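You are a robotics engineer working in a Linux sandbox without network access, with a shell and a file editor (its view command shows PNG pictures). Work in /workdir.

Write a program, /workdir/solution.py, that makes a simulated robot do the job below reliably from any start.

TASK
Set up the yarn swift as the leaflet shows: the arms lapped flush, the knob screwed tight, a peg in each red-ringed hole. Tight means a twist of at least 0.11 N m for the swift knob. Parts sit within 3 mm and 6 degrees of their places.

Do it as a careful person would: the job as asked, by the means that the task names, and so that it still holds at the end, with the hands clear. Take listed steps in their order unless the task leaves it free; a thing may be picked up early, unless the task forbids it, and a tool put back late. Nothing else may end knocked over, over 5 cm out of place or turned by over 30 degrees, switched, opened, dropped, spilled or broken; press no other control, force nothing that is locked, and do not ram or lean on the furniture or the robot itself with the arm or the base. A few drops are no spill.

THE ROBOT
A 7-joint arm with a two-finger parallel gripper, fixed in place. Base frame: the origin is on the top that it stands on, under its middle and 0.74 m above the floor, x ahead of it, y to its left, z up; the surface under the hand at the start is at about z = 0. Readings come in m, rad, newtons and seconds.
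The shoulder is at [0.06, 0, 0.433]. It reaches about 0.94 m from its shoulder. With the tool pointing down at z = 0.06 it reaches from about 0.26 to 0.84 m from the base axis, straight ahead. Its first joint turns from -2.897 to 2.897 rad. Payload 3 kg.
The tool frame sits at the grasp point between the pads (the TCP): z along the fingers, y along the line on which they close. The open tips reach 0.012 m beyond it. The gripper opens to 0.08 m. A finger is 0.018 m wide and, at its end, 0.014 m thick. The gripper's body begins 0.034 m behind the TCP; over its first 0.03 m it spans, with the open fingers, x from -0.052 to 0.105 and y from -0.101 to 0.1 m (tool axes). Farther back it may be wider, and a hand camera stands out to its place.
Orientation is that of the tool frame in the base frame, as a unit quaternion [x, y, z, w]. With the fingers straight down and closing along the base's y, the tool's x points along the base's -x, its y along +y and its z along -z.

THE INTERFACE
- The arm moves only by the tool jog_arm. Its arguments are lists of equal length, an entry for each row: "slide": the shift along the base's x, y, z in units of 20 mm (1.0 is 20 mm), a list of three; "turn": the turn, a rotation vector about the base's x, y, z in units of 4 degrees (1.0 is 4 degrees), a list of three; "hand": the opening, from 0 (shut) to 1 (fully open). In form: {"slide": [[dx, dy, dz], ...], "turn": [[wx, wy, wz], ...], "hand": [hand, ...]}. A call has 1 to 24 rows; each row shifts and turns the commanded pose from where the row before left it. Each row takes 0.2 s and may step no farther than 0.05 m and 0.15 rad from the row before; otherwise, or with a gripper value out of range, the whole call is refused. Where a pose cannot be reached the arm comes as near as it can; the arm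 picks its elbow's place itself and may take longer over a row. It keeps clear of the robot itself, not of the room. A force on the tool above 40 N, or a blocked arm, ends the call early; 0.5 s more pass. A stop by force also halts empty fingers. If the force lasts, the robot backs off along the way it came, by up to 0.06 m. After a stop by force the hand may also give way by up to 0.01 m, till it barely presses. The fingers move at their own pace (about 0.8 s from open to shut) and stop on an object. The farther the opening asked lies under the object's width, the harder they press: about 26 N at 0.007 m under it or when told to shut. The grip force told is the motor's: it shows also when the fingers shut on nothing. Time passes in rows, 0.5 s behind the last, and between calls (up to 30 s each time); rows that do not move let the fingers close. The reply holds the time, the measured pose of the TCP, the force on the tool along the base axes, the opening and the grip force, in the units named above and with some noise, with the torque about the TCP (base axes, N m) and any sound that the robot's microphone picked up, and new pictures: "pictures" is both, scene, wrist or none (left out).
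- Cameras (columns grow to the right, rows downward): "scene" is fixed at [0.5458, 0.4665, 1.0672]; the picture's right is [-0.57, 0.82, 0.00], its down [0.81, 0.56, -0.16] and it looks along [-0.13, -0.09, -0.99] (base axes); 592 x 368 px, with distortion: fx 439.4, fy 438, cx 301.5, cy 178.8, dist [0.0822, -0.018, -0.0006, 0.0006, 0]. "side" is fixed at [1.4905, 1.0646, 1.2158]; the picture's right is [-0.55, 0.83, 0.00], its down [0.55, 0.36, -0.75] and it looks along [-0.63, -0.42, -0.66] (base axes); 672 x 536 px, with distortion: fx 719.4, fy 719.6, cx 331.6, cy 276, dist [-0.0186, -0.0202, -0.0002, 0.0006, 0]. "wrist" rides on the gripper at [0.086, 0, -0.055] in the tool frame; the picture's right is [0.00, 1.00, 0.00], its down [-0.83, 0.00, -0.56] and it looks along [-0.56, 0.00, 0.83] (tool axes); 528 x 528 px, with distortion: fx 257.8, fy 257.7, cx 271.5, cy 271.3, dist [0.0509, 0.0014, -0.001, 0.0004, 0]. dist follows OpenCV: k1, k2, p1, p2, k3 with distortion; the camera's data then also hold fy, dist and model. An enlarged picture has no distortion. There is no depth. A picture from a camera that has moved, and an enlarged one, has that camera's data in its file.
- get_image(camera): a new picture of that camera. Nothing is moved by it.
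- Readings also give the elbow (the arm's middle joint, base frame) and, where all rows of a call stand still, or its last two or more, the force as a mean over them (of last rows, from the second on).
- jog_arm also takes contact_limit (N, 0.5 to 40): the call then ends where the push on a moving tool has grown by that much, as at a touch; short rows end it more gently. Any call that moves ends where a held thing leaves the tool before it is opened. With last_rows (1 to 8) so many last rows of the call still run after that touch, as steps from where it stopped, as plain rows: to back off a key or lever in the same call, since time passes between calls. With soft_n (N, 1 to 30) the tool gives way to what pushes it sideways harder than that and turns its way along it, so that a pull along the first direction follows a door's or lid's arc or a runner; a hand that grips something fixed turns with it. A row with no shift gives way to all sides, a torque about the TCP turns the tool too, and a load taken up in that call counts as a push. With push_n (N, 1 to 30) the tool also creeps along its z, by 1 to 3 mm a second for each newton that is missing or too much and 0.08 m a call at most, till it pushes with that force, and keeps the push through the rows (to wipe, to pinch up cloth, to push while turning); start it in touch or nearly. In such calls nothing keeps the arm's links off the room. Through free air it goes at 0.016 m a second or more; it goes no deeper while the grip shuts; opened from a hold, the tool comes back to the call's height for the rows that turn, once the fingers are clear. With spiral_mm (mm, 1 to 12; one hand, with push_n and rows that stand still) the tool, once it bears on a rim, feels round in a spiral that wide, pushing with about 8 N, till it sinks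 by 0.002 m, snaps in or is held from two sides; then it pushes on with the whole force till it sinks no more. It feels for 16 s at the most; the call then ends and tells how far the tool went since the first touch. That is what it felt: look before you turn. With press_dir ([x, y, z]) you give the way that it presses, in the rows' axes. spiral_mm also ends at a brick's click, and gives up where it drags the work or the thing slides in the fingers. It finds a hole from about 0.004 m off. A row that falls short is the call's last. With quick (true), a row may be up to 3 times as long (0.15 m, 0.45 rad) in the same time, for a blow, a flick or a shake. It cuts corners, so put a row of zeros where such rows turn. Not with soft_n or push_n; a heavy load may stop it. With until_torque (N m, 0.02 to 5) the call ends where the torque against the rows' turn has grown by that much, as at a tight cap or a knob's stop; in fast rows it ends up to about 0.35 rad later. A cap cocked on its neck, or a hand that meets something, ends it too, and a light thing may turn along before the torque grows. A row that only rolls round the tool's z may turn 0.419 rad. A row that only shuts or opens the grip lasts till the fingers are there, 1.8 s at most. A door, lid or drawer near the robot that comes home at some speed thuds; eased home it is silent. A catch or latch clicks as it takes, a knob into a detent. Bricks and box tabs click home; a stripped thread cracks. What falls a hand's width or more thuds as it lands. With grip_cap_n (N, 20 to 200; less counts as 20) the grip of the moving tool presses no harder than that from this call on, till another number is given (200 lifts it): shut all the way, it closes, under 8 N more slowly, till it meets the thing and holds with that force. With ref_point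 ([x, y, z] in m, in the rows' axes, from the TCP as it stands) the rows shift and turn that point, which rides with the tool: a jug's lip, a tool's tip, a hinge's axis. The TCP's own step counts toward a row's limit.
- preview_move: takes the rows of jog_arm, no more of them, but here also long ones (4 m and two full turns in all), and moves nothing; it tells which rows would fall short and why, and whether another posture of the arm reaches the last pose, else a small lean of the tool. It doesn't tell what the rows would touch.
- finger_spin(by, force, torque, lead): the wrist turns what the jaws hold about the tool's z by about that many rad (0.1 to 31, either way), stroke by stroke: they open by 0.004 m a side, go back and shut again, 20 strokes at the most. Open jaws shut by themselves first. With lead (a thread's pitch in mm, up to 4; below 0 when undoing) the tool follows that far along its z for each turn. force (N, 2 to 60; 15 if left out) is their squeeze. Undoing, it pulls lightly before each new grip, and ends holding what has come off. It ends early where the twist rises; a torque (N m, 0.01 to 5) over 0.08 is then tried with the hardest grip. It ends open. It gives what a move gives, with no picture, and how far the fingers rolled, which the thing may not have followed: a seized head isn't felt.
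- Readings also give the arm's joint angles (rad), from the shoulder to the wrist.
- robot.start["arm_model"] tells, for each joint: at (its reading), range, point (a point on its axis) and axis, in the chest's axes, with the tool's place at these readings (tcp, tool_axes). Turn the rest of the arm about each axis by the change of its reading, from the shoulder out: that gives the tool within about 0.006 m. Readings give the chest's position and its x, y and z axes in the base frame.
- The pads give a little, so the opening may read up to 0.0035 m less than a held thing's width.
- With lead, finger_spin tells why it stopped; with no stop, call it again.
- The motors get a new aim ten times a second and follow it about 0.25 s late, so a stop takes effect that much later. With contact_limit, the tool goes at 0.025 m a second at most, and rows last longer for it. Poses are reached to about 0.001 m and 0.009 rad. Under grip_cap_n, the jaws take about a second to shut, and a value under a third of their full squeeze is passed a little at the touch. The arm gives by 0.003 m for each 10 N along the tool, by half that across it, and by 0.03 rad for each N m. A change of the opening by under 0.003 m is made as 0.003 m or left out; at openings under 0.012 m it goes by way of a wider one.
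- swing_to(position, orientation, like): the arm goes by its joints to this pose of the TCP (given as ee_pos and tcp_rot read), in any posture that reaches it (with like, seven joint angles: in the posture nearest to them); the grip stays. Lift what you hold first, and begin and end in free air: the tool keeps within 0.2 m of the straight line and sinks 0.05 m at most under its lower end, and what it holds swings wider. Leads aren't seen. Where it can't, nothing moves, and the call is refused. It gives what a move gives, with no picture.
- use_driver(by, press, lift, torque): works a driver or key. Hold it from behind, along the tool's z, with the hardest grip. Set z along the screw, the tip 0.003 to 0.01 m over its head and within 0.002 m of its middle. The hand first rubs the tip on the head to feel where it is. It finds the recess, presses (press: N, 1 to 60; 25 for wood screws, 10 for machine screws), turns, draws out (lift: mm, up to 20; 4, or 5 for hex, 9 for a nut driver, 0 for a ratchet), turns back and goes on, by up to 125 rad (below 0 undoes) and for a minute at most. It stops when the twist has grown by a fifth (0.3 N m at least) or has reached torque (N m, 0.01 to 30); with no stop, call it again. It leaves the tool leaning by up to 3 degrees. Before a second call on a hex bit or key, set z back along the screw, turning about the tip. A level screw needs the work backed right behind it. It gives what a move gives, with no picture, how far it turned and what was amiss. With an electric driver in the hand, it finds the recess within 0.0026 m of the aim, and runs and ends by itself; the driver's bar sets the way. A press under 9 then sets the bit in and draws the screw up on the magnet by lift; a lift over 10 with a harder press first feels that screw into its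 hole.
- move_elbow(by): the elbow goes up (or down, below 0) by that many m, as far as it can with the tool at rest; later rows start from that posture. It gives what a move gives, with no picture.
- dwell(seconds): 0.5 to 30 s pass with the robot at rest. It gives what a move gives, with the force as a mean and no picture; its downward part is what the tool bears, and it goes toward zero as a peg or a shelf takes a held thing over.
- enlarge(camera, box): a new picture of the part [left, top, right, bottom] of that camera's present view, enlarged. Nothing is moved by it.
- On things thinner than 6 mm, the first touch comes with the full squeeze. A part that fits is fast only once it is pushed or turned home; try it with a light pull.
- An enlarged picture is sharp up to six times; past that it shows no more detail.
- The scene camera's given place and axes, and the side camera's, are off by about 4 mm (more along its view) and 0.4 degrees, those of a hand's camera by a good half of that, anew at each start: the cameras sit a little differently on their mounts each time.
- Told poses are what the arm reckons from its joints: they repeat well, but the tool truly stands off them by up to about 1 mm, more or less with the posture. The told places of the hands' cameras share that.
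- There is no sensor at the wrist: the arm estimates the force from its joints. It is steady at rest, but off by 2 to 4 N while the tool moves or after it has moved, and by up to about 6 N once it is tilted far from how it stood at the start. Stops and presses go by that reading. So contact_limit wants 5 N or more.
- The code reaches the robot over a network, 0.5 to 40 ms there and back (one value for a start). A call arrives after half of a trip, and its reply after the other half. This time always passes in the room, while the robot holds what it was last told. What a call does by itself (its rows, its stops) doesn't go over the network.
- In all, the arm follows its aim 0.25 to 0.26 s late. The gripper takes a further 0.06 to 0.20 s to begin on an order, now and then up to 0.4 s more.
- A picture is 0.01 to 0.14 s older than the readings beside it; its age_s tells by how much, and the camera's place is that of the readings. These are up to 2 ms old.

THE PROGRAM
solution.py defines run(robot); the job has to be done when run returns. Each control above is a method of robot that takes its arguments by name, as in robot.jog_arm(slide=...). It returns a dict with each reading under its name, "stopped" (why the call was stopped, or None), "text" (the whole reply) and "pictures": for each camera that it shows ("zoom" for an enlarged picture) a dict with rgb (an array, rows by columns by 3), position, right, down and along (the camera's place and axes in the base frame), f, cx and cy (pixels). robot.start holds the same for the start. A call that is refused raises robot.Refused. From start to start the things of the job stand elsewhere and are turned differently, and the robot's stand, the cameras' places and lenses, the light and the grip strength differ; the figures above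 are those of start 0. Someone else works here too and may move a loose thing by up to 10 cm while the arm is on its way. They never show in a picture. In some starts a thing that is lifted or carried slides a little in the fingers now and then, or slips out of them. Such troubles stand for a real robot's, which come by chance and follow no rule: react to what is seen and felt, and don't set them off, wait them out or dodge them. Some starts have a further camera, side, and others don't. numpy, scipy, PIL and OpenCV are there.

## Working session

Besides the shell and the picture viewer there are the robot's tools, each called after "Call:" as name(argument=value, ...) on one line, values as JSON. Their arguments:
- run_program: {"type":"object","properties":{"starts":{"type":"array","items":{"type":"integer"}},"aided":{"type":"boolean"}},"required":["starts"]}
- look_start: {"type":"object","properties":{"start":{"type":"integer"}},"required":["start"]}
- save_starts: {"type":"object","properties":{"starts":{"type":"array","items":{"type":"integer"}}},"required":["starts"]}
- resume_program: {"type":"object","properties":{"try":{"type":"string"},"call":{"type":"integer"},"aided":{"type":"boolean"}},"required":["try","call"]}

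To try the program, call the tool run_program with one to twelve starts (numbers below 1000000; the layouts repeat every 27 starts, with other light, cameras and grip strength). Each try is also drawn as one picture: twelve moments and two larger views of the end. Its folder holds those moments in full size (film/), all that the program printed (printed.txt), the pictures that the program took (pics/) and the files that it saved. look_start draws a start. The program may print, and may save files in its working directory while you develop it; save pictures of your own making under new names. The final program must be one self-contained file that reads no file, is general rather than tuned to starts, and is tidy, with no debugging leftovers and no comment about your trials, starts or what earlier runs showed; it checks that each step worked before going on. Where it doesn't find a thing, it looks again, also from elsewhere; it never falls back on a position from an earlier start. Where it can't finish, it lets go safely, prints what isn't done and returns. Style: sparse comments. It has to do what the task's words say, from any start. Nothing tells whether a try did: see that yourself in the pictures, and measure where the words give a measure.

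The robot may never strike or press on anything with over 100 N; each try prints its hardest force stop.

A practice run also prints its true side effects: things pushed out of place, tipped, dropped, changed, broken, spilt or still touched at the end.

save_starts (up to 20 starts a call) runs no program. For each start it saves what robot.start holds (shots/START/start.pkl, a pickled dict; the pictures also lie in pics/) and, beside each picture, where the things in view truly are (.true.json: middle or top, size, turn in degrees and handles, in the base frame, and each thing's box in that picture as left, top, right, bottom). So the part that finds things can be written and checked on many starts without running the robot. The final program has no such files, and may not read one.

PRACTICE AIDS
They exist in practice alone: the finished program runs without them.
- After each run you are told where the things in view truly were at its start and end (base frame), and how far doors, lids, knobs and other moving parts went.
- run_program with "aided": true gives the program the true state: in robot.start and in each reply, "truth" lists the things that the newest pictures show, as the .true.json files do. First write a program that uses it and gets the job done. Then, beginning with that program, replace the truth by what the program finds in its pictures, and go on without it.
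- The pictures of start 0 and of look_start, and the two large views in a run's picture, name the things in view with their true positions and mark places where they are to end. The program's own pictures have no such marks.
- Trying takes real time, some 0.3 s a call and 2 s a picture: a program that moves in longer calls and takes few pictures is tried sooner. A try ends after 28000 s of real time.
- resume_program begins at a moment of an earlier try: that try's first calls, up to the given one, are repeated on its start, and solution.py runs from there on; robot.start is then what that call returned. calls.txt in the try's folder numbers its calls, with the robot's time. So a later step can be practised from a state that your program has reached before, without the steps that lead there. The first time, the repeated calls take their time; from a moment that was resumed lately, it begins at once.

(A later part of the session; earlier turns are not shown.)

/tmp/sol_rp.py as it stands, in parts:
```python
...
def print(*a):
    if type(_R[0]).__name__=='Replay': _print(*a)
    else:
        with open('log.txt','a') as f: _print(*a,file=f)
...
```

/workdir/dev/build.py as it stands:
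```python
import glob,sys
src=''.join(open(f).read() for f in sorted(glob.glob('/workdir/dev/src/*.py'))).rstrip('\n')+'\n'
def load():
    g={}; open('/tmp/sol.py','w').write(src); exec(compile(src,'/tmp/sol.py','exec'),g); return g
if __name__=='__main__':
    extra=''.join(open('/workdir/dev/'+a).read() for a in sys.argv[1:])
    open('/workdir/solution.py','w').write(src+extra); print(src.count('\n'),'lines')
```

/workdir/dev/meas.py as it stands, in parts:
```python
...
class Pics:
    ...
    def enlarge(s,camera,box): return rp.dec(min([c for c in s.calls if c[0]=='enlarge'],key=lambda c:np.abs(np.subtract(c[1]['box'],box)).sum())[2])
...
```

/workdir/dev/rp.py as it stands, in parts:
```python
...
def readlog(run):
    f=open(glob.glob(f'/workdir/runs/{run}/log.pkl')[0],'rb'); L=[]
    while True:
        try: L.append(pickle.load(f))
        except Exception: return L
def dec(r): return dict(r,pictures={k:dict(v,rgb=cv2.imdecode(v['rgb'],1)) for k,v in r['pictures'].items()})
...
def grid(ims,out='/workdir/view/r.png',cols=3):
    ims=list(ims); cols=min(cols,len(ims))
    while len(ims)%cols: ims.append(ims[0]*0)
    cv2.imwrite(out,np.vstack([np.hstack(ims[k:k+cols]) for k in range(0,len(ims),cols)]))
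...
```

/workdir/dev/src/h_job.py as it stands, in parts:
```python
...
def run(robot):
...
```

Call:
run_program(starts=[8,9,11,1,21,22,23,24,25,26,34,5], aided=true)

```text
start 8: the program ran to its end; ended at 658 s after 364 calls; force stops 0; side effects: none; picture: runs/023_start8/film.png
truly, at the start (base frame, m): swift foot middle [0.414, -0.325, 0.041], turned 50.0 degrees; thrust ring middle [0.222, -0.241, 0.005], turned 48.0 degrees; swift arm middle [0.331, -0.572, 0.009], turned 17.0 degrees; swift arm middle [0.317, -0.696, 0.009], turned 175.0 degrees; yarn peg middle [0.3, -0.107, 0.057], turned 90.0 degrees; yarn peg middle [0.3, -0.062, 0.057], turned 90.0 degrees; yarn peg middle [0.3, -0.017, 0.057], turned 90.0 degrees; yarn peg middle [0.3, 0.028, 0.057], turned 90.0 degrees; swift knob middle [0.252, 0.082, 0.014], turned -42.0 degrees; lantern cane middle [0.455, 0.22, 0.047], turned 90.0 degrees; lantern cane middle [0.417, 0.22, 0.047], turned 90.0 degrees; lantern cane middle [0.379, 0.22, 0.047], turned 90.0 degrees; lantern cane middle [0.303, 0.22, 0.047], turned 90.0 degrees; lantern cane middle [0.265, 0.22, 0.047], turned 90.0 degrees; lantern ring middle [0.42, 0.35, 0.007], turned 90.0 degrees; knurled nut middle [0.28, 0.31, 0.009], turned 90.0 degrees
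truly, at the end (base frame, m): swift foot middle [0.414, -0.325, 0.041], turned 50.0 degrees; thrust ring middle [0.414, -0.326, 0.045], turned 36.0 degrees; swift arm middle [0.414, -0.325, 0.058], turned 83.0 degrees; swift arm middle [0.414, -0.325, 0.058], turned 173.0 degrees; yarn peg middle [0.397, -0.464, 0.1], turned 65.0 degrees; yarn peg middle [0.431, -0.186, 0.1], turned 64.0 degrees; yarn peg middle [0.275, -0.308, 0.1], turned 94.0 degrees; yarn peg middle [0.553, -0.342, 0.1], turned 12.0 degrees; swift knob middle [0.414, -0.325, 0.082], turned -38.0 degrees; leaflet middle [-0.018, -0.451, 0.133], turned 94.0 degrees

start 9: the program ran to its end; ended at 628 s after 340 calls; force stops 0; side effects: none; picture: runs/023_start9/film.png
truly, at the start (base frame, m): 
truly, at the end (base frame, m): swift foot middle [0.482, -0.074, 0.041], turned 93.0 degrees; thrust ring middle [0.482, -0.075, 0.045], turned 52.0 degrees; swift arm middle [0.482, -0.074, 0.058], turned -165.0 degrees; swift arm middle [0.482, -0.074, 0.058], turned -75.0 degrees; yarn peg middle [0.346, -0.11, 0.1], turned 180.0 degrees; yarn peg middle [0.617, -0.038, 0.1], turned -170.0 degrees; yarn peg middle [0.518, -0.209, 0.1], turned 99.0 degrees; yarn peg middle [0.446, 0.061, 0.1], turned -138.0 degrees; swift knob middle [0.482, -0.074, 0.082], turned 165.0 degrees

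start 11: the program ran to its end; ended at 416 s after 294 calls; force stops 0; side effects: swift arm0 on the floor; picture: runs/023_start11/film.png
truly, at the start (base frame, m): swift foot middle [0.364, -0.175, 0.041], turned 112.0 degrees; thrust ring middle [0.67, 0.014, 0.005], turned 3.0 degrees; swift arm middle [0.144, -0.276, 0.009], turned -38.0 degrees; swift arm middle [0.255, -0.273, 0.009], turned 133.0 degrees; yarn peg middle [0.631, 0.136, 0.057], turned 45.0 degrees; yarn peg middle [0.663, 0.168, 0.057], turned 45.0 degrees; yarn peg middle [0.695, 0.2, 0.057], turned 45.0 degrees; yarn peg middle [0.726, 0.232, 0.057], turned 45.0 degrees; swift knob middle [0.816, 0.115, 0.014], turned 17.0 degrees
truly, at the end (base frame, m): swift foot middle [0.372, -0.18, 0.041], turned 120.0 degrees; thrust ring middle [0.372, -0.18, 0.045], turned 14.0 degrees; swift arm middle [0.227, -0.947, -0.731], turned -120.0 degrees; swift arm middle [0.625, -0.051, 0.009], turned -120.0 degrees; yarn peg middle [0.631, 0.136, 0.057], turned 45.0 degrees; yarn peg middle [0.663, 0.168, 0.057], turned 45.0 degrees; yarn peg middle [0.695, 0.2, 0.057], turned 45.0 degrees; yarn peg middle [0.726, 0.232, 0.057], turned 45.0 degrees; swift knob middle [0.816, 0.115, 0.014], turned 17.0 degrees
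Trouble('the swift cannot be measured')

start 1: the program ran to its end; ended at 922 s after 569 calls; force stops 0; side effects: none; picture: runs/023_start1/film.png
truly, at the start (base frame, m): swift foot middle [0.563, 0.069, 0.041], turned -87.0 degrees; thrust ring middle [0.653, 0.329, 0.005], turned 136.0 degrees; swift arm middle [0.346, -0.088, 0.009], turned 123.0 degrees; swift arm middle [0.265, -0.192, 0.009], turned 147.0 degrees; yarn peg middle [0.631, 0.207, 0.057], turned 45.0 degrees; yarn peg middle [0.663, 0.239, 0.057], turned 45.0 degrees; yarn peg middle [0.695, 0.271, 0.057], turned 45.0 degrees; yarn peg middle [0.726, 0.303, 0.057], turned 45.0 degrees; swift knob middle [0.717, 0.17, 0.014], turned 177.0 degrees
truly, at the end (base frame, m): swift foot middle [0.562, 0.069, 0.041], turned -90.0 degrees; thrust ring middle [0.562, 0.07, 0.045], turned 124.0 degrees; swift arm middle [0.561, 0.069, 0.058], turned 77.0 degrees; swift arm middle [0.562, 0.069, 0.058], turned 167.0 degrees; yarn peg middle [0.425, 0.1, 0.1], turned 42.0 degrees; yarn peg middle [0.698, 0.038, 0.1], turned 70.0 degrees; yarn peg middle [0.593, 0.206, 0.1], turned 61.0 degrees; yarn peg middle [0.53, -0.067, 0.1], turned 93.0 degrees; swift knob middle [0.562, 0.069, 0.082], turned 167.0 degrees; leaflet middle [0.294, 0.321, 0.133], turned 46.0 degrees

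start 21: the program ran to its end; ended at 434 s after 344 calls; force stops 0; side effects: none; picture: runs/023_start21/film.png
truly, at the start (base frame, m): swift foot middle [0.469, -0.064, 0.041], turned -78.0 degrees; thrust ring middle [0.385, 0.188, 0.005], turned 23.0 degrees; swift arm middle [0.654, -0.19, 0.009], turned 33.0 degrees; swift arm middle [0.747, -0.37, 0.009], turned -141.0 degrees; yarn peg middle [0.359, 0.065, 0.057], turned 135.0 degrees; yarn peg middle [0.327, 0.097, 0.057], turned 135.0 degrees; yarn peg middle [0.295, 0.129, 0.057], turned 135.0 degrees; yarn peg middle [0.263, 0.161, 0.057], turned 135.0 degrees; swift knob middle [0.273, -0.031, 0.014], turned -99.0 degrees
truly, at the end (base frame, m): swift foot middle [0.469, -0.064, 0.041], turned -78.0 degrees; thrust ring middle [0.47, -0.064, 0.045], turned -15.0 degrees; swift arm middle [0.47, -0.063, 0.058], turned 8.0 degrees; swift arm middle [0.47, -0.063, 0.058], turned -83.0 degrees; yarn peg middle [0.359, 0.065, 0.057], turned 135.0 degrees; yarn peg middle [0.327, 0.097, 0.057], turned 135.0 degrees; yarn peg middle [0.295, 0.129, 0.057], turned 135.0 degrees; yarn peg middle [0.263, 0.161, 0.057], turned 135.0 degrees; swift knob middle [0.301, -0.066, 0.017], turned 63.0 degrees; potted geranium middle [-0.043, -0.453, 0.11], turned 45.0 degrees
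Trouble('the knob is nowhere to be seen')

start 22: the program ran to its end; ended at 620 s after 342 calls; force stops 0; side effects: none; picture: runs/023_start22/film.png
truly, at the start (base frame, m): swift foot middle [0.333, 0.249, 0.041], turned 135.0 degrees; thrust ring middle [0.502, 0.28, 0.005], turned 70.0 degrees; swift arm middle [0.652, 0.311, 0.009], turned -112.0 degrees; swift arm middle [0.787, 0.279, 0.009], turned -89.0 degrees; yarn peg middle [0.207, 0.3, 0.057], turned -180.0 degrees; yarn peg middle [0.162, 0.3, 0.057], turned -180.0 degrees; yarn peg middle [0.117, 0.3, 0.057], turned -180.0 degrees; yarn peg middle [0.072, 0.3, 0.057], turned -180.0 degrees; swift knob middle [0.383, 0.4, 0.014], turned -58.0 degrees; leaflet middle [0.44, -0.019, 0.133], turned -180.0 degrees
truly, at the end (base frame, m): swift foot middle [0.334, 0.249, 0.041], turned 134.0 degrees; thrust ring middle [0.334, 0.249, 0.045], turned 67.0 degrees; swift arm middle [0.333, 0.249, 0.058], turned -136.0 degrees; swift arm middle [0.334, 0.249, 0.058], turned -46.0 degrees; yarn peg middle [0.232, 0.152, 0.1], turned -148.0 degrees; yarn peg middle [0.435, 0.346, 0.1], turned -166.0 degrees; yarn peg middle [0.431, 0.148, 0.1], turned 92.0 degrees; yarn peg middle [0.236, 0.349, 0.1], turned -118.0 degrees; swift knob middle [0.334, 0.249, 0.082], turned -64.0 degrees

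start 23: the program ran to its end; ended at 664 s after 376 calls; force stops 0; side effects: none; picture: runs/023_start23/film.png
truly, at the start (base frame, m): swift foot middle [0.234, 0.457, 0.041], turned 90.0 degrees; thrust ring middle [0.382, 0.328, 0.005], turned -92.0 degrees; swift arm middle [0.3, 0.184, 0.009], turned -162.0 degrees; swift arm middle [0.334, -0.02, 0.009], turned 174.0 degrees; yarn peg middle [0.3, 0.593, 0.057], turned 90.0 degrees; yarn peg middle [0.3, 0.638, 0.057], turned 90.0 degrees; yarn peg middle [0.3, 0.683, 0.057], turned 90.0 degrees; yarn peg middle [0.3, 0.728, 0.057], turned 90.0 degrees; swift knob middle [0.488, 0.718, 0.014], turned -78.0 degrees
truly, at the end (base frame, m): swift foot middle [0.234, 0.456, 0.041], turned 90.0 degrees; thrust ring middle [0.234, 0.457, 0.045], turned -111.0 degrees; swift arm middle [0.234, 0.456, 0.058], turned -142.0 degrees; swift arm middle [0.234, 0.456, 0.058], turned -51.0 degrees; yarn peg middle [0.146, 0.565, 0.1], turned 117.0 degrees; yarn peg middle [0.321, 0.347, 0.1], turned 140.0 degrees; yarn peg middle [0.343, 0.543, 0.1], turned 37.0 degrees; yarn peg middle [0.124, 0.369, 0.1], turned 36.0 degrees; swift knob middle [0.234, 0.456, 0.082], turned -110.0 degrees; leaflet middle [-0.033, 0.434, 0.133], turned 91.0 degrees

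start 24: the program ran to its end; ended at 632 s after 352 calls; force stops 0; side effects: none; picture: runs/023_start24/film.png
truly, at the start (base frame, m): swift foot middle [0.279, -0.339, 0.041], turned 37.0 degrees; thrust ring middle [0.652, -0.427, 0.005], turned 91.0 degrees; swift arm middle [0.109, -0.31, 0.009], turned -96.0 degrees; swift arm middle [-0.01, -0.342, 0.009], turned 101.0 degrees; yarn peg middle [0.593, -0.3, 0.057], turned 0.0 degrees; yarn peg middle [0.638, -0.3, 0.057], turned 0.0 degrees; yarn peg middle [0.683, -0.3, 0.057], turned 0.0 degrees; yarn peg middle [0.728, -0.3, 0.057], turned 0.0 degrees; swift knob middle [0.724, -0.441, 0.014], turned -59.0 degrees; leaflet middle [0.384, -0.029, 0.133], turned 0.0 degrees; potted geranium middle [0.51, 0.35, 0.11], turned -90.0 degrees
truly, at the end (base frame, m): swift foot middle [0.278, -0.339, 0.041], turned 34.0 degrees; thrust ring middle [0.278, -0.339, 0.045], turned 88.0 degrees; swift arm middle [0.278, -0.34, 0.058], turned -107.0 degrees; swift arm middle [0.278, -0.339, 0.058], turned 163.0 degrees; yarn peg middle [0.237, -0.474, 0.1], turned 73.0 degrees; yarn peg middle [0.318, -0.205, 0.1], turned 74.0 degrees; yarn peg middle [0.412, -0.38, 0.1], turned -17.0 degrees; yarn peg middle [0.144, -0.299, 0.1], turned 2.0 degrees; swift knob middle [0.278, -0.339, 0.082], turned -106.0 degrees

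start 25: the program ran to its end; ended at 720 s after 385 calls; force stops 0; side effects: none; picture: runs/023_start25/film.png
truly, at the start (base frame, m): swift foot middle [0.414, -0.136, 0.041], turned 90.0 degrees; thrust ring middle [0.604, -0.005, 0.005], turned -81.0 degrees; swift arm middle [0.653, -0.276, 0.009], turned -113.0 degrees; swift arm middle [0.769, -0.375, 0.009], turned -127.0 degrees; yarn peg middle [0.324, 0.03, 0.057], turned 135.0 degrees; yarn peg middle [0.292, 0.062, 0.057], turned 135.0 degrees; yarn peg middle [0.26, 0.094, 0.057], turned 135.0 degrees; yarn peg middle [0.228, 0.125, 0.057], turned 135.0 degrees; swift knob middle [0.307, 0.257, 0.014], turned 62.0 degrees; lantern cane middle [0.202, 0.371, 0.047], turned 135.0 degrees; lantern cane middle [0.175, 0.344, 0.047], turned 135.0 degrees; lantern cane middle [0.148, 0.317, 0.047], turned 135.0 degrees; lantern cane middle [0.121, 0.291, 0.047], turned 135.0 degrees
truly, at the end (base frame, m): swift foot middle [0.414, -0.136, 0.041], turned 90.0 degrees; thrust ring middle [0.415, -0.136, 0.045], turned -90.0 degrees; swift arm middle [0.414, -0.136, 0.058], turned 1.0 degrees; swift arm middle [0.414, -0.136, 0.058], turned 91.0 degrees; yarn peg middle [0.274, -0.138, 0.1], turned 175.0 degrees; yarn peg middle [0.554, -0.134, 0.1], turned 176.0 degrees; yarn peg middle [0.415, -0.276, 0.1], turned 85.0 degrees; yarn peg middle [0.413, 0.004, 0.1], turned -155.0 degrees; swift knob middle [0.414, -0.136, 0.082], turned 68.0 degrees

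start 26: the program ran to its end; ended at 612 s after 327 calls; force stops 0; side effects: none; picture: runs/023_start26/film.png
truly, at the start (base frame, m): swift foot middle [0.44, 0.355, 0.041], turned -153.0 degrees; thrust ring middle [0.573, 0.451, 0.005], turned 5.0 degrees; swift arm middle [0.377, 0.151, 0.009], turned 2.0 degrees; swift arm middle [0.32, 0.012, 0.009], turned 169.0 degrees; yarn peg middle [0.35, 0.543, 0.057], turned 90.0 degrees; yarn peg middle [0.35, 0.588, 0.057], turned 90.0 degrees; yarn peg middle [0.35, 0.633, 0.057], turned 90.0 degrees; yarn peg middle [0.35, 0.678, 0.057], turned 90.0 degrees; swift knob middle [0.471, 0.535, 0.014], turned 166.0 degrees; leaflet middle [0.137, 0.441, 0.133], turned 105.0 degrees; potted geranium middle [-0.3, 0.46, 0.11], turned 0.0 degrees
truly, at the end (base frame, m): swift foot middle [0.44, 0.354, 0.041], turned -154.0 degrees; thrust ring middle [0.44, 0.355, 0.045], turned 4.0 degrees; swift arm middle [0.44, 0.354, 0.058], turned 53.0 degrees; swift arm middle [0.44, 0.354, 0.058], turned 143.0 degrees; yarn peg middle [0.356, 0.243, 0.1], turned 53.0 degrees; yarn peg middle [0.525, 0.466, 0.1], turned 52.0 degrees; yarn peg middle [0.329, 0.439, 0.1], turned 94.0 degrees; yarn peg middle [0.552, 0.269, 0.1], turned 143.0 degrees; swift knob middle [0.44, 0.354, 0.082], turned 168.0 degrees; leaflet middle [0.137, 0.441, 0.133], turned 105.0 degrees

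start 34: the program ran to its end; ended at 688 s after 407 calls; force stops 0; side effects: swift peg0 is still touched; picture: runs/023_start34/film.png
truly, at the start (base frame, m): swift foot middle [0.549, 0.216, 0.041], turned -46.0 degrees; thrust ring middle [0.034, 0.403, 0.005], turned -154.0 degrees; swift arm middle [0.525, 0.443, 0.009], turned -166.0 degrees; swift arm middle [0.819, 0.275, 0.009], turned -97.0 degrees; yarn peg middle [0.207, 0.3, 0.057], turned -180.0 degrees; yarn peg middle [0.162, 0.3, 0.057], turned -180.0 degrees; yarn peg middle [0.117, 0.3, 0.057], turned -180.0 degrees; yarn peg middle [0.072, 0.3, 0.057], turned -180.0 degrees; swift knob middle [0.368, 0.282, 0.014], turned -160.0 degrees; lantern cane middle [-0.12, 0.417, 0.047], turned -180.0 degrees; lantern cane middle [-0.12, 0.455, 0.047], turned -180.0 degrees; lantern cane middle [-0.12, 0.379, 0.047], turned -180.0 degrees; lantern cane middle [-0.12, 0.341, 0.047], turned -180.0 degrees; lantern cane middle [-0.12, 0.303, 0.047], turned -180.0 degrees; lantern cane middle [-0.12, 0.265, 0.047], turned -180.0 degrees; knurled nut middle [-0.21, 0.28, 0.009], turned -180.0 degrees
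truly, at the end (base frame, m): swift foot middle [0.549, 0.216, 0.041], turned -46.0 degrees; thrust ring middle [0.549, 0.216, 0.045], turned -162.0 degrees; swift arm middle [0.549, 0.215, 0.058], turned -145.0 degrees; swift arm middle [0.549, 0.216, 0.058], turned -55.0 degrees; yarn peg middle [0.18, -0.671, 0.32], turned 1.0 degrees; yarn peg middle [0.162, 0.3, 0.057], turned -180.0 degrees; yarn peg middle [0.117, 0.3, 0.057], turned -180.0 degrees; yarn peg middle [0.072, 0.3, 0.057], turned -180.0 degrees; swift knob middle [0.549, 0.216, 0.082], turned -149.0 degrees; carved bird middle [0.295, -0.801, 0.002], turned 112.0 degrees; potted geranium middle [0.29, -0.35, 0.11], turned 90.0 degrees
Trouble('the peg 4 is nowhere to be seen')

start 5: the program ran to its end; ended at 756 s after 421 calls; force stops 0; side effects: none; picture: runs/023_start5/film.png
truly, at the start (base frame, m): 
truly, at the end (base frame, m): swift foot middle [0.456, 0.257, 0.041], turned -51.0 degrees; thrust ring middle [0.455, 0.257, 0.045], turned 164.0 degrees; swift arm middle [0.456, 0.256, 0.058], turned -135.0 degrees; swift arm middle [0.456, 0.256, 0.058], turned -45.0 degrees; yarn peg middle [0.357, 0.157, 0.1], turned -135.0 degrees; yarn peg middle [0.555, 0.355, 0.1], turned -165.0 degrees; yarn peg middle [0.554, 0.156, 0.1], turned -88.0 degrees; yarn peg middle [0.357, 0.356, 0.1], turned -154.0 degrees; swift knob middle [0.456, 0.257, 0.082], turned 152.0 degrees; leaflet middle [0.442, 0.025, 0.133], turned 176.0 degrees
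```

```bash
cd /workdir/dev; python3 st.py 023
```

```text
023_start1 |ring#45 |lower arm#78 |upper arm#118 SLID#144[20.3 -0.2 31.7;30.1] |knob#159 |peg 4#195 |peg 3#230 |peg 2#264 SLID#284[-0.1 -0.8 77.6;0.5] no-identify#306 find(peg 2)#306 no-identify#323 no-identify#337 no-identify#358 no-identify#372 no-identify#413 no-leave#432 |peg 2#432 inspect(peg 2)#432 put_down()#452 find(peg 2)#466 |peg 2#482 no-measure_cross#511 find_swift()#511 |peg 1#535 calls 569 t 922.0 cpu 87
023_start11 |ring#52 |lower arm#84 |upper arm#141 put_down()#161 find(upper arm)#174 overturn(upper arm)#188 inspect(upper arm)#188 |upper arm#192 no-measure_cross#223 find_swift()#223 no-measure_foot#227 find(foot)#227 no-measure_foot#246 find(foot)#246 no-measure_foot#266 find(foot)#266 Trouble: the swift cannot be measured Not done: the swift cannot be measured. Not fitted: upper arm, knob, peg 1, peg 2, peg 3, peg 4. put_down()#279 calls 294 t 416.2 cpu 59
023_start21 find(rack)#9 |ring#50 |lower arm#82 DROP#101[0.6823, -0.1715, 0.0664] Trying again: a part slipped out of the fingers look_again(lower arm)#104 find(lower arm)#104 find_swift()#117 |lower arm#124 |upper arm#163 |knob#207 MOVED(swift knob)#225 DROP#225[0.3021, -0.0332, 0.0772] Trying again: a part slipped out of the fingers MOVED(swift knob)#226 look_again(knob)#228 find(knob)#228 Trouble: the knob is nowhere to be seen Not done: the knob is nowhere to be seen. Not fitted: knob, peg 1, peg 2, peg 3, peg 4. calls 344 t 434.0 cpu 46
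023_start22 |ring#45 |lower arm#76 |upper arm#119 |knob#163 |peg 4#203 |peg 3#236 |peg 2#268 |peg 1#304 calls 342 t 620.5 cpu 69
023_start23 |ring#46 DROP#62[0.3809, 0.3274, 0.1397] Trying again: a part slipped out of the fingers look_again(ring)#65 find(ring)#65 find_swift()#78 |ring#84 |lower arm#114 SLID#139[22.1 -0. 31.3;29.8] |upper arm#154 |knob#199 |peg 4#237 |peg 3#273 |peg 2#306 |peg 1#338 calls 376 t 664.4 cpu 68
023_start24 |ring#46 |lower arm#82 SLID#108[28.3 0.1 23.9;16.8] |upper arm#123 |knob#164 |peg 1#205 |peg 2#240 |peg 3#275 |peg 4#309 calls 352 t 631.9 cpu 62
023_start25 |ring#48 |lower arm#79 |upper arm#120 inspect(upper arm)#120 drag(upper arm)#129 inspect(upper arm)#135 put_down()#157 |upper arm#166 |knob#204 |peg 1#242 |peg 2#273 |peg 3#308 |peg 4#345 calls 385 t 720.0 cpu 87
023_start26 |ring#41 |lower arm#72 |upper arm#113 |knob#155 |peg 1#188 |peg 2#222 |peg 4#253 |peg 3#289 calls 327 t 612.3 cpu 68
023_start34 |ring#48 |lower arm#83 |upper arm#122 DROP#143[0.8155, 0.239, 0.1069] Trying again: a part slipped out of the fingers look_again(upper arm)#146 find(upper arm)#146 find_swift()#159 |upper arm#168 |knob#211 |peg 4#245 SLID#271[-0.8 -0.8 77.7;0.1] no-identify#293 find(peg 4)#293 Trouble: the peg 4 is nowhere to be seen Not done: the peg 4 is nowhere to be seen. Not fitted: peg 1, peg 2, peg 3, peg 4. calls 407 t 687.5 cpu 67
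023_start5 |ring#39 |lower arm#72 DROP#89[0.4391, 0.4666, 0.1402] Trying again: a part slipped out of the fingers look_again(lower arm)#92 find(lower arm)#92 find_swift()#105 |lower arm#111 inspect(lower arm)#111 drag(lower arm)#117 inspect(lower arm)#126 no-locate#129 look_again(lower arm)#129 find(lower arm)#129 |upper arm#180 |knob#222 |peg 4#263 |peg 3#298 |peg 2#334 |peg 1#380 calls 421 t 755.6 cpu 96
023_start8 |ring#51 |lower arm#84 |upper arm#125 |knob#168 |peg 1#220 |peg 2#254 |peg 4#288 |peg 3#324 calls 364 t 658.3 cpu 65
023_start9 find(rack)#7 |ring#46 |lower arm#77 |upper arm#119 |knob#163 |peg 1#201 |peg 2#231 |peg 3#266 |peg 4#302 calls 340 t 627.8 cpu 69
```

```bash
cd /workdir/dev; show(){ awk "/$2/{f=1} f" ../runs/$1/log.txt | cut -c1-200 | head -$3; }; show 023_start11 "mount..lower arm" 46; echo; show 023_start34 "pick..peg 4" 14; echo; show 023_start1 "pick..peg 2" 12; echo; show 023_start21 "pick..knob" 12
```

```text
> mount['lower arm'] #84 t114.2
 > pick['lower arm'] #84 t114.2
  plan lower arm 3.6 [ 0.2329 -0.2514  0.0143  2.33    0.    ] cpu 0.8
  locate['lower arm'] #91 -> True [ 143.6 -279.3    0. ] y141.0 t[0. 0.] truth [0.144, -0.276, 0.009] y-38.0 t0 q[0.57, 0.38, 0.37, 0.99, 0.99] pose [ 0.233  -0.2516  0.1042  2.3297 -0.0034] q3 -0.007
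  plan lower arm 3.1 [ 0.1692 -0.3001  0.0143 -0.6807  0.    ] cpu 0.9
  locate['lower arm'] #101 -> True [ 144.  -276.6    0. ] y141.5 t[0. 0.] truth [0.144, -0.276, 0.009] y-38.0 t0 q[0.99, 0.98, 0.47] pose [ 0.1691 -0.3003  0.104  -0.6808 -0.0007] q3 -0.012
  locate['lower arm'] #105 -> True [ 143.8 -276.6    0. ] y141.5 t[0. 0.] truth [0.144, -0.276, 0.009] y-38.0 t0 q[0.99, 0.96, 0.51] pose [ 0.1704 -0.2965  0.0445 -0.6726  0.0058] q3 -0.016
 > insert[] #110 t165.5
  measure_held[] #119 -> True [31.6  0.  13.6] up [0.3 0. ] q[0.88] pose [ 0.3871 -0.1526  0.1302  0.7885 -0.0089] q3 0.028
  measure_held[] #130 -> True [31.6  0.  13.6] up [ 0.4 -0. ] q[0.93] pose [ 0.3417 -0.1975  0.1096 -2.3531  0.0045] q3 0.019
  measure_foot[] #131 -> True [ 364.2 -175.1    0. ] y-0.7 t[0. 0.] truth [0.364, -0.175, 0.041] y112.0 t0 q[0.98]
   #135 t195.0 jog_arm [0.3415, -0.1973, 0.0622] F [0.5, 0.2, -1.5] op 0.0297 stopped in row 12: the force on the tool changed by as much as was asked; the commanded po []  
  > release[] #135 t195.0
 leave[] #141 -> True q[0.98] fit [ 364.7 -174.4   49.8] y45.2 t[-0.2 -0.2]
> mount['upper arm'] #141 t200.6
 > pick['upper arm'] #141 t200.6
  plan upper arm 21.2 [ 0.2324 -0.2495  0.0144  2.3268  0.1   ] cpu 0.4
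  locate['upper arm'] #152 -> True [ 256.3 -274.7   18. ] y133.3 t[0. 0.] truth [0.255, -0.273, 0.009] y133.0 t180 q[0.99, 0.68, 0.69, 0.8, 0.37] pose [ 0.2393 -0.2591  0.1039  2.3282  0.0951] q3 0.18
  locate['upper arm'] #156 -> True [ 256.4 -274.8   18. ] y133.3 t[0. 0.] truth [0.255, -0.273, 0.009] y133.0 t180 q[0.73, 0.72, 0.32] pose [ 0.2335 -0.2505  0.044   2.3307  0.103 ] q3 0.019
 > insert[] #161 t233.0
 > put_down[] #161 t233.0
   #171 t262.3 jog_arm [0.4786, -0.3006, 0.0144] F [0.5, 1.2, -1.1] op 0.0297 stopped in row 24: the force on the tool changed by as much as was asked; the commanded po []  
  > release[] #171 t262.3
  > find['upper arm'] #174 t267.3
   identify['upper arm'] #188 -> True [ 499.6 -275.9    0. ] y50.0 t[0. 0.] up [0. 0. 1.] truth [0.499, -0.276, 0.009] y-130.0 t180 q0.99
  > overturn['upper arm'] #188 t285.9
   > inspect['upper arm'] #188 t285.9
    locate['upper arm'] #192 -> True [ 499.5 -275.7    0. ] y49.9 t[0. 0.] truth [0.499, -0.276, 0.009] y-130.0 t180 q[0.97, 0.87, 0.87] pose [ 0.4993 -0.2759  0.17    0.002  -0.002 ] q3 0.005
> mount['upper arm'] #192 t290.9
 > pick['upper arm'] #192 t290.9
  plan upper arm 1.8 [ 0.5208 -0.2505  0.0143  0.8716  0.    ] cpu 0.9
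  locate['upper arm'] #199 -> True [ 499.3 -275.9    0. ] y50.0 t[0. 0.] truth [0.499, -0.276, 0.009] y-130.0 t180 q[0.99, 0.99, 0.99] pose [ 0.5201 -0.2502  0.1049  0.871   0.0018] q3 0.005
  locate['upper arm'] #203 -> True [ 499.6 -275.9    0. ] y50.0 t[0. 0.] truth [0.499, -0.276, 0.009] y-130.0 t180 q[0.99, 0.99, 0.99] pose [ 0.5208 -0.2508  0.0442  0.8709 -0.0046] q3 0.01
 > insert[] #208 t313.3
  measure_held[] #217 -> True [32.7  0.  14.8] up [ 0.3 -0. ] q[0.96] pose [ 0.3876 -0.199   0.1303 -0.7903  0.0074] q3 -0.021
  measure_held[] #221 -> True [32.7  0.  14.8] up [ 0.3 -0.1] q[0.98] pose [ 0.3879 -0.1978  0.1103 -0.784   0.0045] q3 -0.005
  measure_foot[] #222 -> True [ 372.6 -179.5    0. ] y-0.7 t[0. 0.] truth [0.372, -0.18, 0.041] y120.0 t0 q[1.0]
  measure_cross['lower arm'] #223 -> False [ 372.6 -179.5   49. ] y45.0 t[0. 0.] truth [0.364, -0.174, 0.105] y135.0 t180 q[0.04]
  > find_swift[] #223 t326.0
   measure_foot[] #227 -> False [ 372.6 -179.5    0. ] y-0.7 t[0. 0.] truth [0.372, -0.18, 0.041] y120.0 t0 q[0.0]
   > find['foot'] #227 t332.0
   measure_foot[] #246 -> False [ 372. -176.    0.] y-0.7 t[0. 0.] truth [0.372, -0.18, 0.041] y120.0 t0 q[0.0]
   > find['foot'] #246 t352.5
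   measure_foot[] #266 -> False [ 372. -180.    0.] y-0.7 t[0. 0.] truth [0.372, -0.18, 0.041] y120.0 t0 q[0.0]
   > find['foot'] #266 t374.0
urn self.bring(name) and self.leave(self.seat(name, self.at))

 > pick['peg 4'] #245 t498.9
  plan peg 4 6.8 [0.2074 0.3003 0.0783 3.1416 0.    ] cpu 2.7
  locate['peg 4'] #252 -> True [207.  300.4   9. ] y0.1 t[0. 0.] truth [0.207, 0.3, 0.057] y-180.0 t0 q[0.92, 0.91, 0.47, 0.73, 0.72, 0.72, 0.9, 0.48, 0.63] pose [0.2071 0.3006 0.1683 3.1436 0.    ] q
  locate['peg 4'] #255 -> True [207.3 300.3   9. ] y0.1 t[0. 0.] truth [0.207, 0.3, 0.057] y-180.0 t0 q[0.9, 0.9, 0.48, 0.9, 0.41, 0.24, 0.9, 0.3, 0.37] pose [0.2078 0.3008 0.1228 3.1436 0.    ] q3 0.
 > insert[] #262 t529.4
  measure_held[] #271 -> True [-0.8 -0.8 77.7] up [0.1 0.6] q[0.55, 0.56, 0.58, 0.74, 0.48, 0.44, 0.62, 0.65, 0.45, 0.39, 0.96] pose [ 0.4373  0.1322  0.1542  0.6536 -0.0032] q3 0.002
  measure_cross['lower arm'] #273 -> True [548.6 216.5  49.4] y37.7 t[ 0.1 -0.1] truth [0.549, 0.216, 0.058] y-142.0 t0 q[0.98]
  > release[] #277 t545.8
  identify['peg 4'] #293 -> False [437.9 130.9  52. ] y37.7 t[0. 0.] up [0. 0. 1.] truth [0.434, 0.124, 0.221] y151.0 t4 q0.2
  > find['peg 4'] #293 t564.3
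File "solution.py", line 1563, in mount
    return self.bring(name) and self.leave(self.seat(name, self.at))
                                ~~~~~~~~~~^^^^^^^^^^^^^^^^^^^^^^^^^^
  File "solution.py", line 1678, in new

 > pick['peg 2'] #264 t520.8
  plan peg 2 6.3 [0.6627 0.2389 0.0783 1.0472 0.    ] cpu 2.5
  locate['peg 2'] #269 -> True [662.5 238.8   9. ] y45.2 t[0. 0.] truth [0.663, 0.239, 0.057] y45.0 t0 q[0.78, 0.78, 0.78, 0.78, 0.19, 0.17, 0.75, 0.19, 0.55] pose [0.6627 0.2377 0.169  1.0472 0.0003]
  locate['peg 2'] #272 -> True [662.7 238.9   9. ] y45.2 t[0. 0.] truth [0.663, 0.239, 0.057] y45.0 t0 q[0.82, 0.82, 0.82, 0.82, 0.82, 0.17, 0.82, 0.28, 0.82] pose [ 0.6625  0.2393  0.1227  1.049  -0.
 > insert[] #277 t543.4
  measure_held[] #284 -> True [-0.1 -0.8 77.6] up [0.5 0.6] q[0.58, 0.56, 0.61, 0.78, 0.63, 0.44, 0.74, 0.48, 0.64, 0.31, 0.98] pose [ 0.702   0.0484  0.1544 -0.1502 -0.0024] q3 -0.005
  measure_cross['upper arm'] #286 -> True [562.2  68.9  49.3] y171.7 t[-0.1 -0.3] truth [0.562, 0.069, 0.058] y81.0 t0 q[0.99]
  > release[] #290 t556.9
  identify['peg 2'] #306 -> False [700.7  48.5  52. ] y171.7 t[0. 0.] up [0. 0. 1.] truth [0.694, 0.043, 0.221] y105.0 t3 q0.13
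  > find['peg 2'] #306 t575.5
   identify['peg 2'] #323 -> False none q0.07
   identify['peg 2'] #337 -> False none q0.12

> pick['knob'] #207 t274.9
 plan knob 20.0 [ 0.2751 -0.0295  0.0201  1.5708  0.3   ] cpu 0.7
 locate['knob'] #216 -> True [273.2 -29.9   0. ] y-3.6 t[0. 0.] truth [0.273, -0.031, 0.014] y-99.0 t0 q[0.99] pose [ 0.3581 -0.0402  0.1094  1.5734  0.3052] q3 -0.052
 locate['knob'] #220 -> True [273.5 -30.6   0. ] y-1.9 t[0. 0.] truth [0.273, -0.031, 0.014] y-99.0 t0 q[0.99] pose [ 0.2724 -0.0291  0.0504  1.5732  0.2994] q3 0.04
   #225 MOVED swift knob [0.273, -0.031, 0.014] [0.306, -0.056, 0.017]
   #225 t302.3 jog_arm [0.3021, -0.0332, 0.0772] F [-0.1, 0.0, -1.5] op 0.0 stopped in row 6: the held thing left the tool; the commanded pose is now the measured one []  
Trying again: a part slipped out of the fingers
   #226 MOVED swift knob [0.306, -0.056, 0.017] [0.301, -0.066, 0.017]
> look_again['knob'] #228 t308.0
 > find['knob'] #228 t308.0
le "solution.py", line 1602, in persist
    self.recover()
```

```bash
cd /workdir/dev; cat > q.py <<'EOF'
import rp,cv2,numpy as np
def pics(run,calls):
    L=rp.readlog(run); out=[]
    for k,(n,kw,r) in enumerate(L):
        if k in calls and r['pictures']:
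            for c,p in rp.dec(r)['pictures'].items():
                im=cv2.resize(p['rgb'][:,:,::-1],(400,400)); cv2.putText(im,f'{run[4:]} #{k}',(4,16),0,.5,(0,255,255),1); out.append(im)
    return out
rp.grid(pics('023_start34',range(270,294))[:7]+pics('023_start21',range(229,240))[:1],cols=4)
L=rp.readlog('023_start34')
for k in range(258,283): print(k,L[k][0],L[k][2].get('ee_pos'),L[k][2].get('opening'),L[k][2].get('finger_force'),L[k][2].get('wrist_force'))
L=rp.readlog('023_start11')
last=None
for k in range(135,224):
    r=L[k][2]
    t=[(t['name'][6:],t['centre'],t['yaw'],t['tilt']) for t in r.get('truth') or [] if t['name'] in('swift arm','swift foot')]
    if (t and t!=last) or 156<k<173: print(k,L[k][0],r.get('ee_pos'),r.get('wrist_force'),r.get('sound',''),t if t!=last else ''); last=t or last
EOF
python3 q.py
```

```text
258 jog_arm [0.2076, 0.2997, 0.1235] 0.0346 0.1 [0.1, -2.2, -2.1]
259 jog_arm [0.2075, 0.3006, 0.078] 0.0346 0.0 [0.4, -1.8, 0.4]
260 jog_arm [0.2075, 0.3006, 0.078] 0.0153 31.2 [0.4, -1.7, 0.5]
261 jog_arm [0.2074, 0.3006, 0.078] 0.0153 30.7 [0.5, -1.7, 0.6]
262 jog_arm [0.2072, 0.3011, 0.1679] 0.0153 31.3 [-1.0, -0.8, -1.1]
263 jog_arm [0.2073, 0.3008, 0.1703] 0.0151 30.7 [-1.4, -1.4, -1.4]
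264 swing_to [0.3106, 0.3356, 0.1694] 0.0151 31.4 [-1.9, -2.2, 0.4]
265 swing_to [0.4031, 0.3152, 0.17] 0.0151 31.0 [0.2, -1.9, -2.4]
266 swing_to [0.453, 0.2253, 0.1696] 0.0151 31.4 [-1.4, -1.6, -2.0]
267 swing_to [0.4383, 0.131, 0.17] 0.0151 31.2 [-0.8, 0.2, -0.3]
268 jog_arm [0.4373, 0.1322, 0.1542] 0.0151 30.8 [0.4, -1.7, -1.7]
269 dwell [0.4373, 0.1322, 0.1542] 0.0151 31.5 [0.4, -1.6, -1.7]
270 enlarge None None None None
271 enlarge None None None None
272 get_image None None None None
273 enlarge None None None None
274 jog_arm [0.4371, 0.1306, 0.1526] 0.0151 30.9 [1.4, -2.1, -1.1]
275 jog_arm [0.4372, 0.1306, 0.1525] 0.0151 31.5 [0.2, -2.4, -0.2]
276 jog_arm [0.4365, 0.1319, 0.1525] 0.0151 31.1 [0.8, -0.5, 0.1]
277 jog_arm [0.4377, 0.1315, 0.127] 0.0151 31.0 [0.6, -0.6, 0.5]
278 jog_arm [0.4376, 0.1315, 0.1266] 0.0351 0.1 [0.2, -0.8, -0.9]
279 jog_arm [0.4376, 0.1313, 0.1266] 0.0351 0.0 [-0.4, -0.7, -0.7]
280 jog_arm [0.4375, 0.131, 0.2164] 0.0351 0.0 [-0.6, 0.0, -0.8]
281 dwell [0.4375, 0.131, 0.2164] 0.0351 0.0 [-0.6, 0.0, -0.8]
282 enlarge None None None None
135 jog_arm [0.3415, -0.1973, 0.0622] [0.5, 0.2, -1.5]  [('foot', [0.364, -0.175, 0.041], 112.0, 0), ('arm', [0.364, -0.174, 0.058], -135.0, 1), ('arm', [0.255, -0.273, 0.009], 133.0, 180)]
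136 jog_arm [0.3415, -0.1973, 0.0621] [0.4, 0.0, -0.2]  [('foot', [0.364, -0.175, 0.041], 112.0, 0), ('arm', [0.364, -0.174, 0.058], -135.0, 0), ('arm', [0.255, -0.273, 0.009], 133.0, 180)]
157 jog_arm [0.2328, -0.2505, 0.0445] [-0.8, 0.7, -1.2]  
158 jog_arm [0.2336, -0.2503, 0.014] [-1.5, -0.3, -0.1]  
159 jog_arm [0.2335, -0.2502, 0.014] [-1.5, -0.5, -0.1]  
160 jog_arm [0.2336, -0.2503, 0.0141] [-1.3, -0.2, -0.3]  
161 jog_arm [0.2387, -0.258, 0.1026] [-0.8, 0.9, -4.5]  [('foot', [0.369, -0.17, 0.051], 113.0, 8), ('arm', [0.371, -0.167, 0.071], -135.0, 19), ('arm', [0.26, -0.281, 0.101], 133.0, 172)]
162 jog_arm [0.2514, -0.2759, 0.322] [-1.1, 0.9, -2.8]  [('foot', [0.372, -0.18, 0.041], 120.0, 0), ('arm', [0.38, -0.179, 0.275], -134.0, 24), ('arm', [0.273, -0.299, 0.32], 133.0, 172)]
163 swing_to [0.3104, -0.3243, 0.3196] [-0.1, -0.8, -1.9]  [('foot', [0.372, -0.18, 0.041], 120.0, 0), ('arm', [0.471, -0.332, 0.273], -173.0, 24), ('arm', [0.312, -0.356, 0.318], 93.0, 173)]
164 swing_to [0.3773, -0.3622, 0.3203] [0.3, -0.4, -2.9]  [('foot', [0.372, -0.18, 0.041], 120.0, 0), ('arm', [0.481, -0.485, 0.274], 140.0, 24), ('arm', [0.355, -0.385, 0.319], 45.0, 173)]
165 swing_to [0.4314, -0.3741, 0.3194] [0.4, 0.6, -2.0]  [('foot', [0.372, -0.18, 0.041], 120.0, 0), ('arm', [0.412, -0.534, 0.272], 93.0, 24), ('arm', [0.399, -0.373, 0.318], -2.0, 173)]
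166 swing_to [0.461, -0.3641, 0.3202] [0.9, 0.1, -0.3]  [('foot', [0.372, -0.18, 0.041], 120.0, 0), ('arm', [0.234, -0.951, -0.72], -120.0, 147), ('arm', [0.437, -0.342, 0.318], -42.0, 173)]
167 swing_to [0.4757, -0.3394, 0.3196] [-0.2, -0.4, -1.5]  [('foot', [0.372, -0.18, 0.041], 120.0, 0), ('arm', [0.227, -0.947, -0.731], -120.0, 180), ('arm', [0.471, -0.307, 0.318], -82.0, 173)]
168 swing_to [0.4784, -0.3005, 0.32] [1.2, 0.0, -3.2]  [('foot', [0.372, -0.18, 0.041], 120.0, 0), ('arm', [0.227, -0.947, -0.731], -120.0, 180), ('arm', [0.499, -0.276, 0.318], -130.0, 172)]
169 jog_arm [0.478, -0.3006, 0.104] [0.0, 0.7, 0.0]  [('foot', [0.372, -0.18, 0.041], 120.0, 0), ('arm', [0.227, -0.947, -0.731], -120.0, 180), ('arm', [0.499, -0.276, 0.102], -131.0, 172)]
170 jog_arm [0.4787, -0.301, 0.1041] [-1.1, 0.2, -0.8]  [('foot', [0.372, -0.18, 0.041], 120.0, 0), ('arm', [0.227, -0.947, -0.731], -120.0, 180), ('arm', [0.499, -0.276, 0.102], -130.0, 173)]
171 jog_arm [0.4786, -0.3006, 0.0144] [0.5, 1.2, -1.1]  [('foot', [0.372, -0.18, 0.041], 120.0, 0), ('arm', [0.227, -0.947, -0.731], -120.0, 180), ('arm', [0.499, -0.276, 0.009], -130.0, 180)]
172 jog_arm [0.4787, -0.3007, 0.0144] [-0.7, 0.8, -0.5]  
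208 jog_arm [0.5216, -0.2506, 0.1052] [-1.1, 1.0, -1.7]  [('foot', [0.372, -0.18, 0.041], 120.0, 0), ('arm', [0.227, -0.947, -0.731], -120.0, 180), ('arm', [0.5, -0.276, 0.1], -130.0, 180)]
209 jog_arm [0.521, -0.2501, 0.1698] [0.9, -0.2, -2.0]  [('foot', [0.372, -0.18, 0.041], 120.0, 0), ('arm', [0.227, -0.947, -0.731], -120.0, 180), ('arm', [0.499, -0.276, 0.164], -130.0, 180)]
210 swing_to [0.4741, -0.2315, 0.1699] [-0.8, 0.2, -1.6]  [('foot', [0.372, -0.18, 0.041], 120.0, 0), ('arm', [0.227, -0.947, -0.731], -120.0, 180), ('arm', [0.442, -0.241, 0.164], -164.0, 180)]
211 swing_to [0.4355, -0.2171, 0.1697] [-1.1, 1.7, -1.9]  [('foot', [0.372, -0.18, 0.041], 120.0, 0), ('arm', [0.227, -0.947, -0.731], -120.0, 180), ('arm', [0.403, -0.211, 0.164], 169.0, 180)]
212 swing_to [0.3874, -0.1989, 0.1697] [-0.8, 0.8, -1.3]  [('foot', [0.372, -0.18, 0.041], 120.0, 0), ('arm', [0.227, -0.947, -0.731], -120.0, 180), ('arm', [0.364, -0.175, 0.164], 135.0, 180)]
213 jog_arm [0.3875, -0.1975, 0.1312] [-0.6, 0.4, -1.5]  [('foot', [0.372, -0.18, 0.041], 120.0, 0), ('arm', [0.227, -0.947, -0.731], -120.0, 180), ('arm', [0.364, -0.174, 0.126], 135.0, 180)]
214 jog_arm [0.3876, -0.199, 0.1303] [0.3, 0.5, -0.8]  [('foot', [0.372, -0.18, 0.041], 120.0, 0), ('arm', [0.227, -0.947, -0.731], -120.0, 180), ('arm', [0.364, -0.175, 0.125], 135.0, 180)]
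218 jog_arm [0.3879, -0.1978, 0.1102] [0.5, 0.7, -2.7]  [('foot', [0.372, -0.18, 0.041], 120.0, 0), ('arm', [0.227, -0.947, -0.731], -120.0, 180), ('arm', [0.364, -0.174, 0.105], 135.0, 180)]
```

View /workdir/view/r.png

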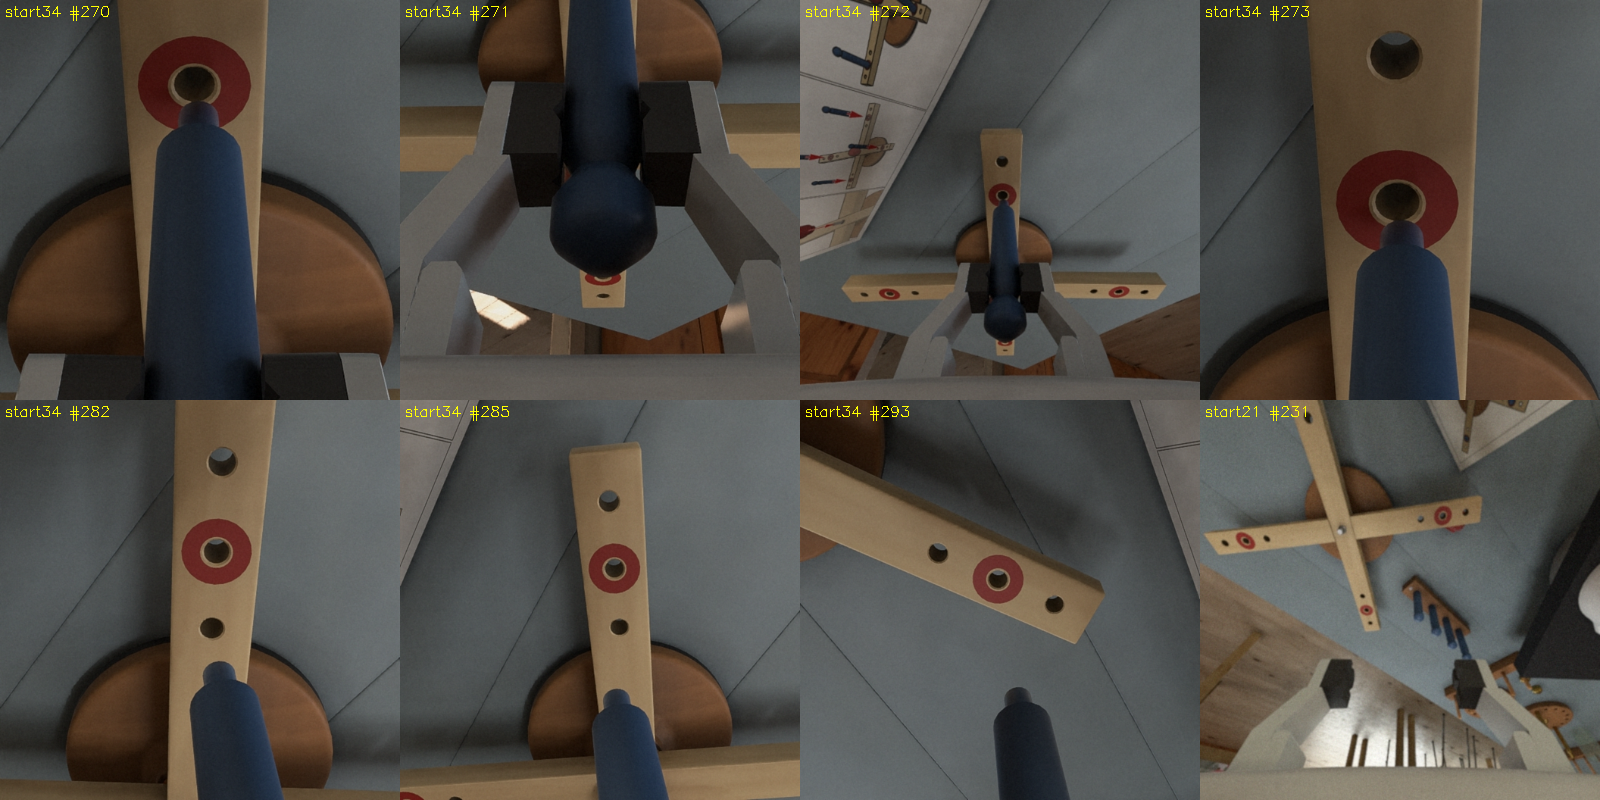

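```bash
cd /workdir/dev; cat > x_peg.py <<'EOF'

def run(robot):
    def go(dx=0,dy=0,dz=0,op=0.035,n=3):
        r=robot.jog_arm(slide=[[dx/20/n,dy/20/n,dz/20/n]]*n,turn=[[0,0,0]]*n,hand=[op/0.08]*n)
        r=robot.dwell(seconds=0.6)
        print(r['ee_pos'],r['opening'],r['wrist_force'],[(t['centre'],t['tilt'],t['yaw']) for t in r.get('truth') or [] if 'peg' in t['name'] and t['centre'][2]>.08 or 'arm' in t['name']])
    def pic(): robot.enlarge(camera='wrist',box=[200,300,340,440])
    pic(); go(op=0.019); pic(); go(op=0.024); pic(); go(op=0.035); pic(); go(dz=-4); pic(); go(op=0.06); pic(); go(dz=10,op=0.06); pic(); go(dz=20,op=0.06); pic()
EOF
python3 build.py x_peg.py
```

```text
1640 lines
```

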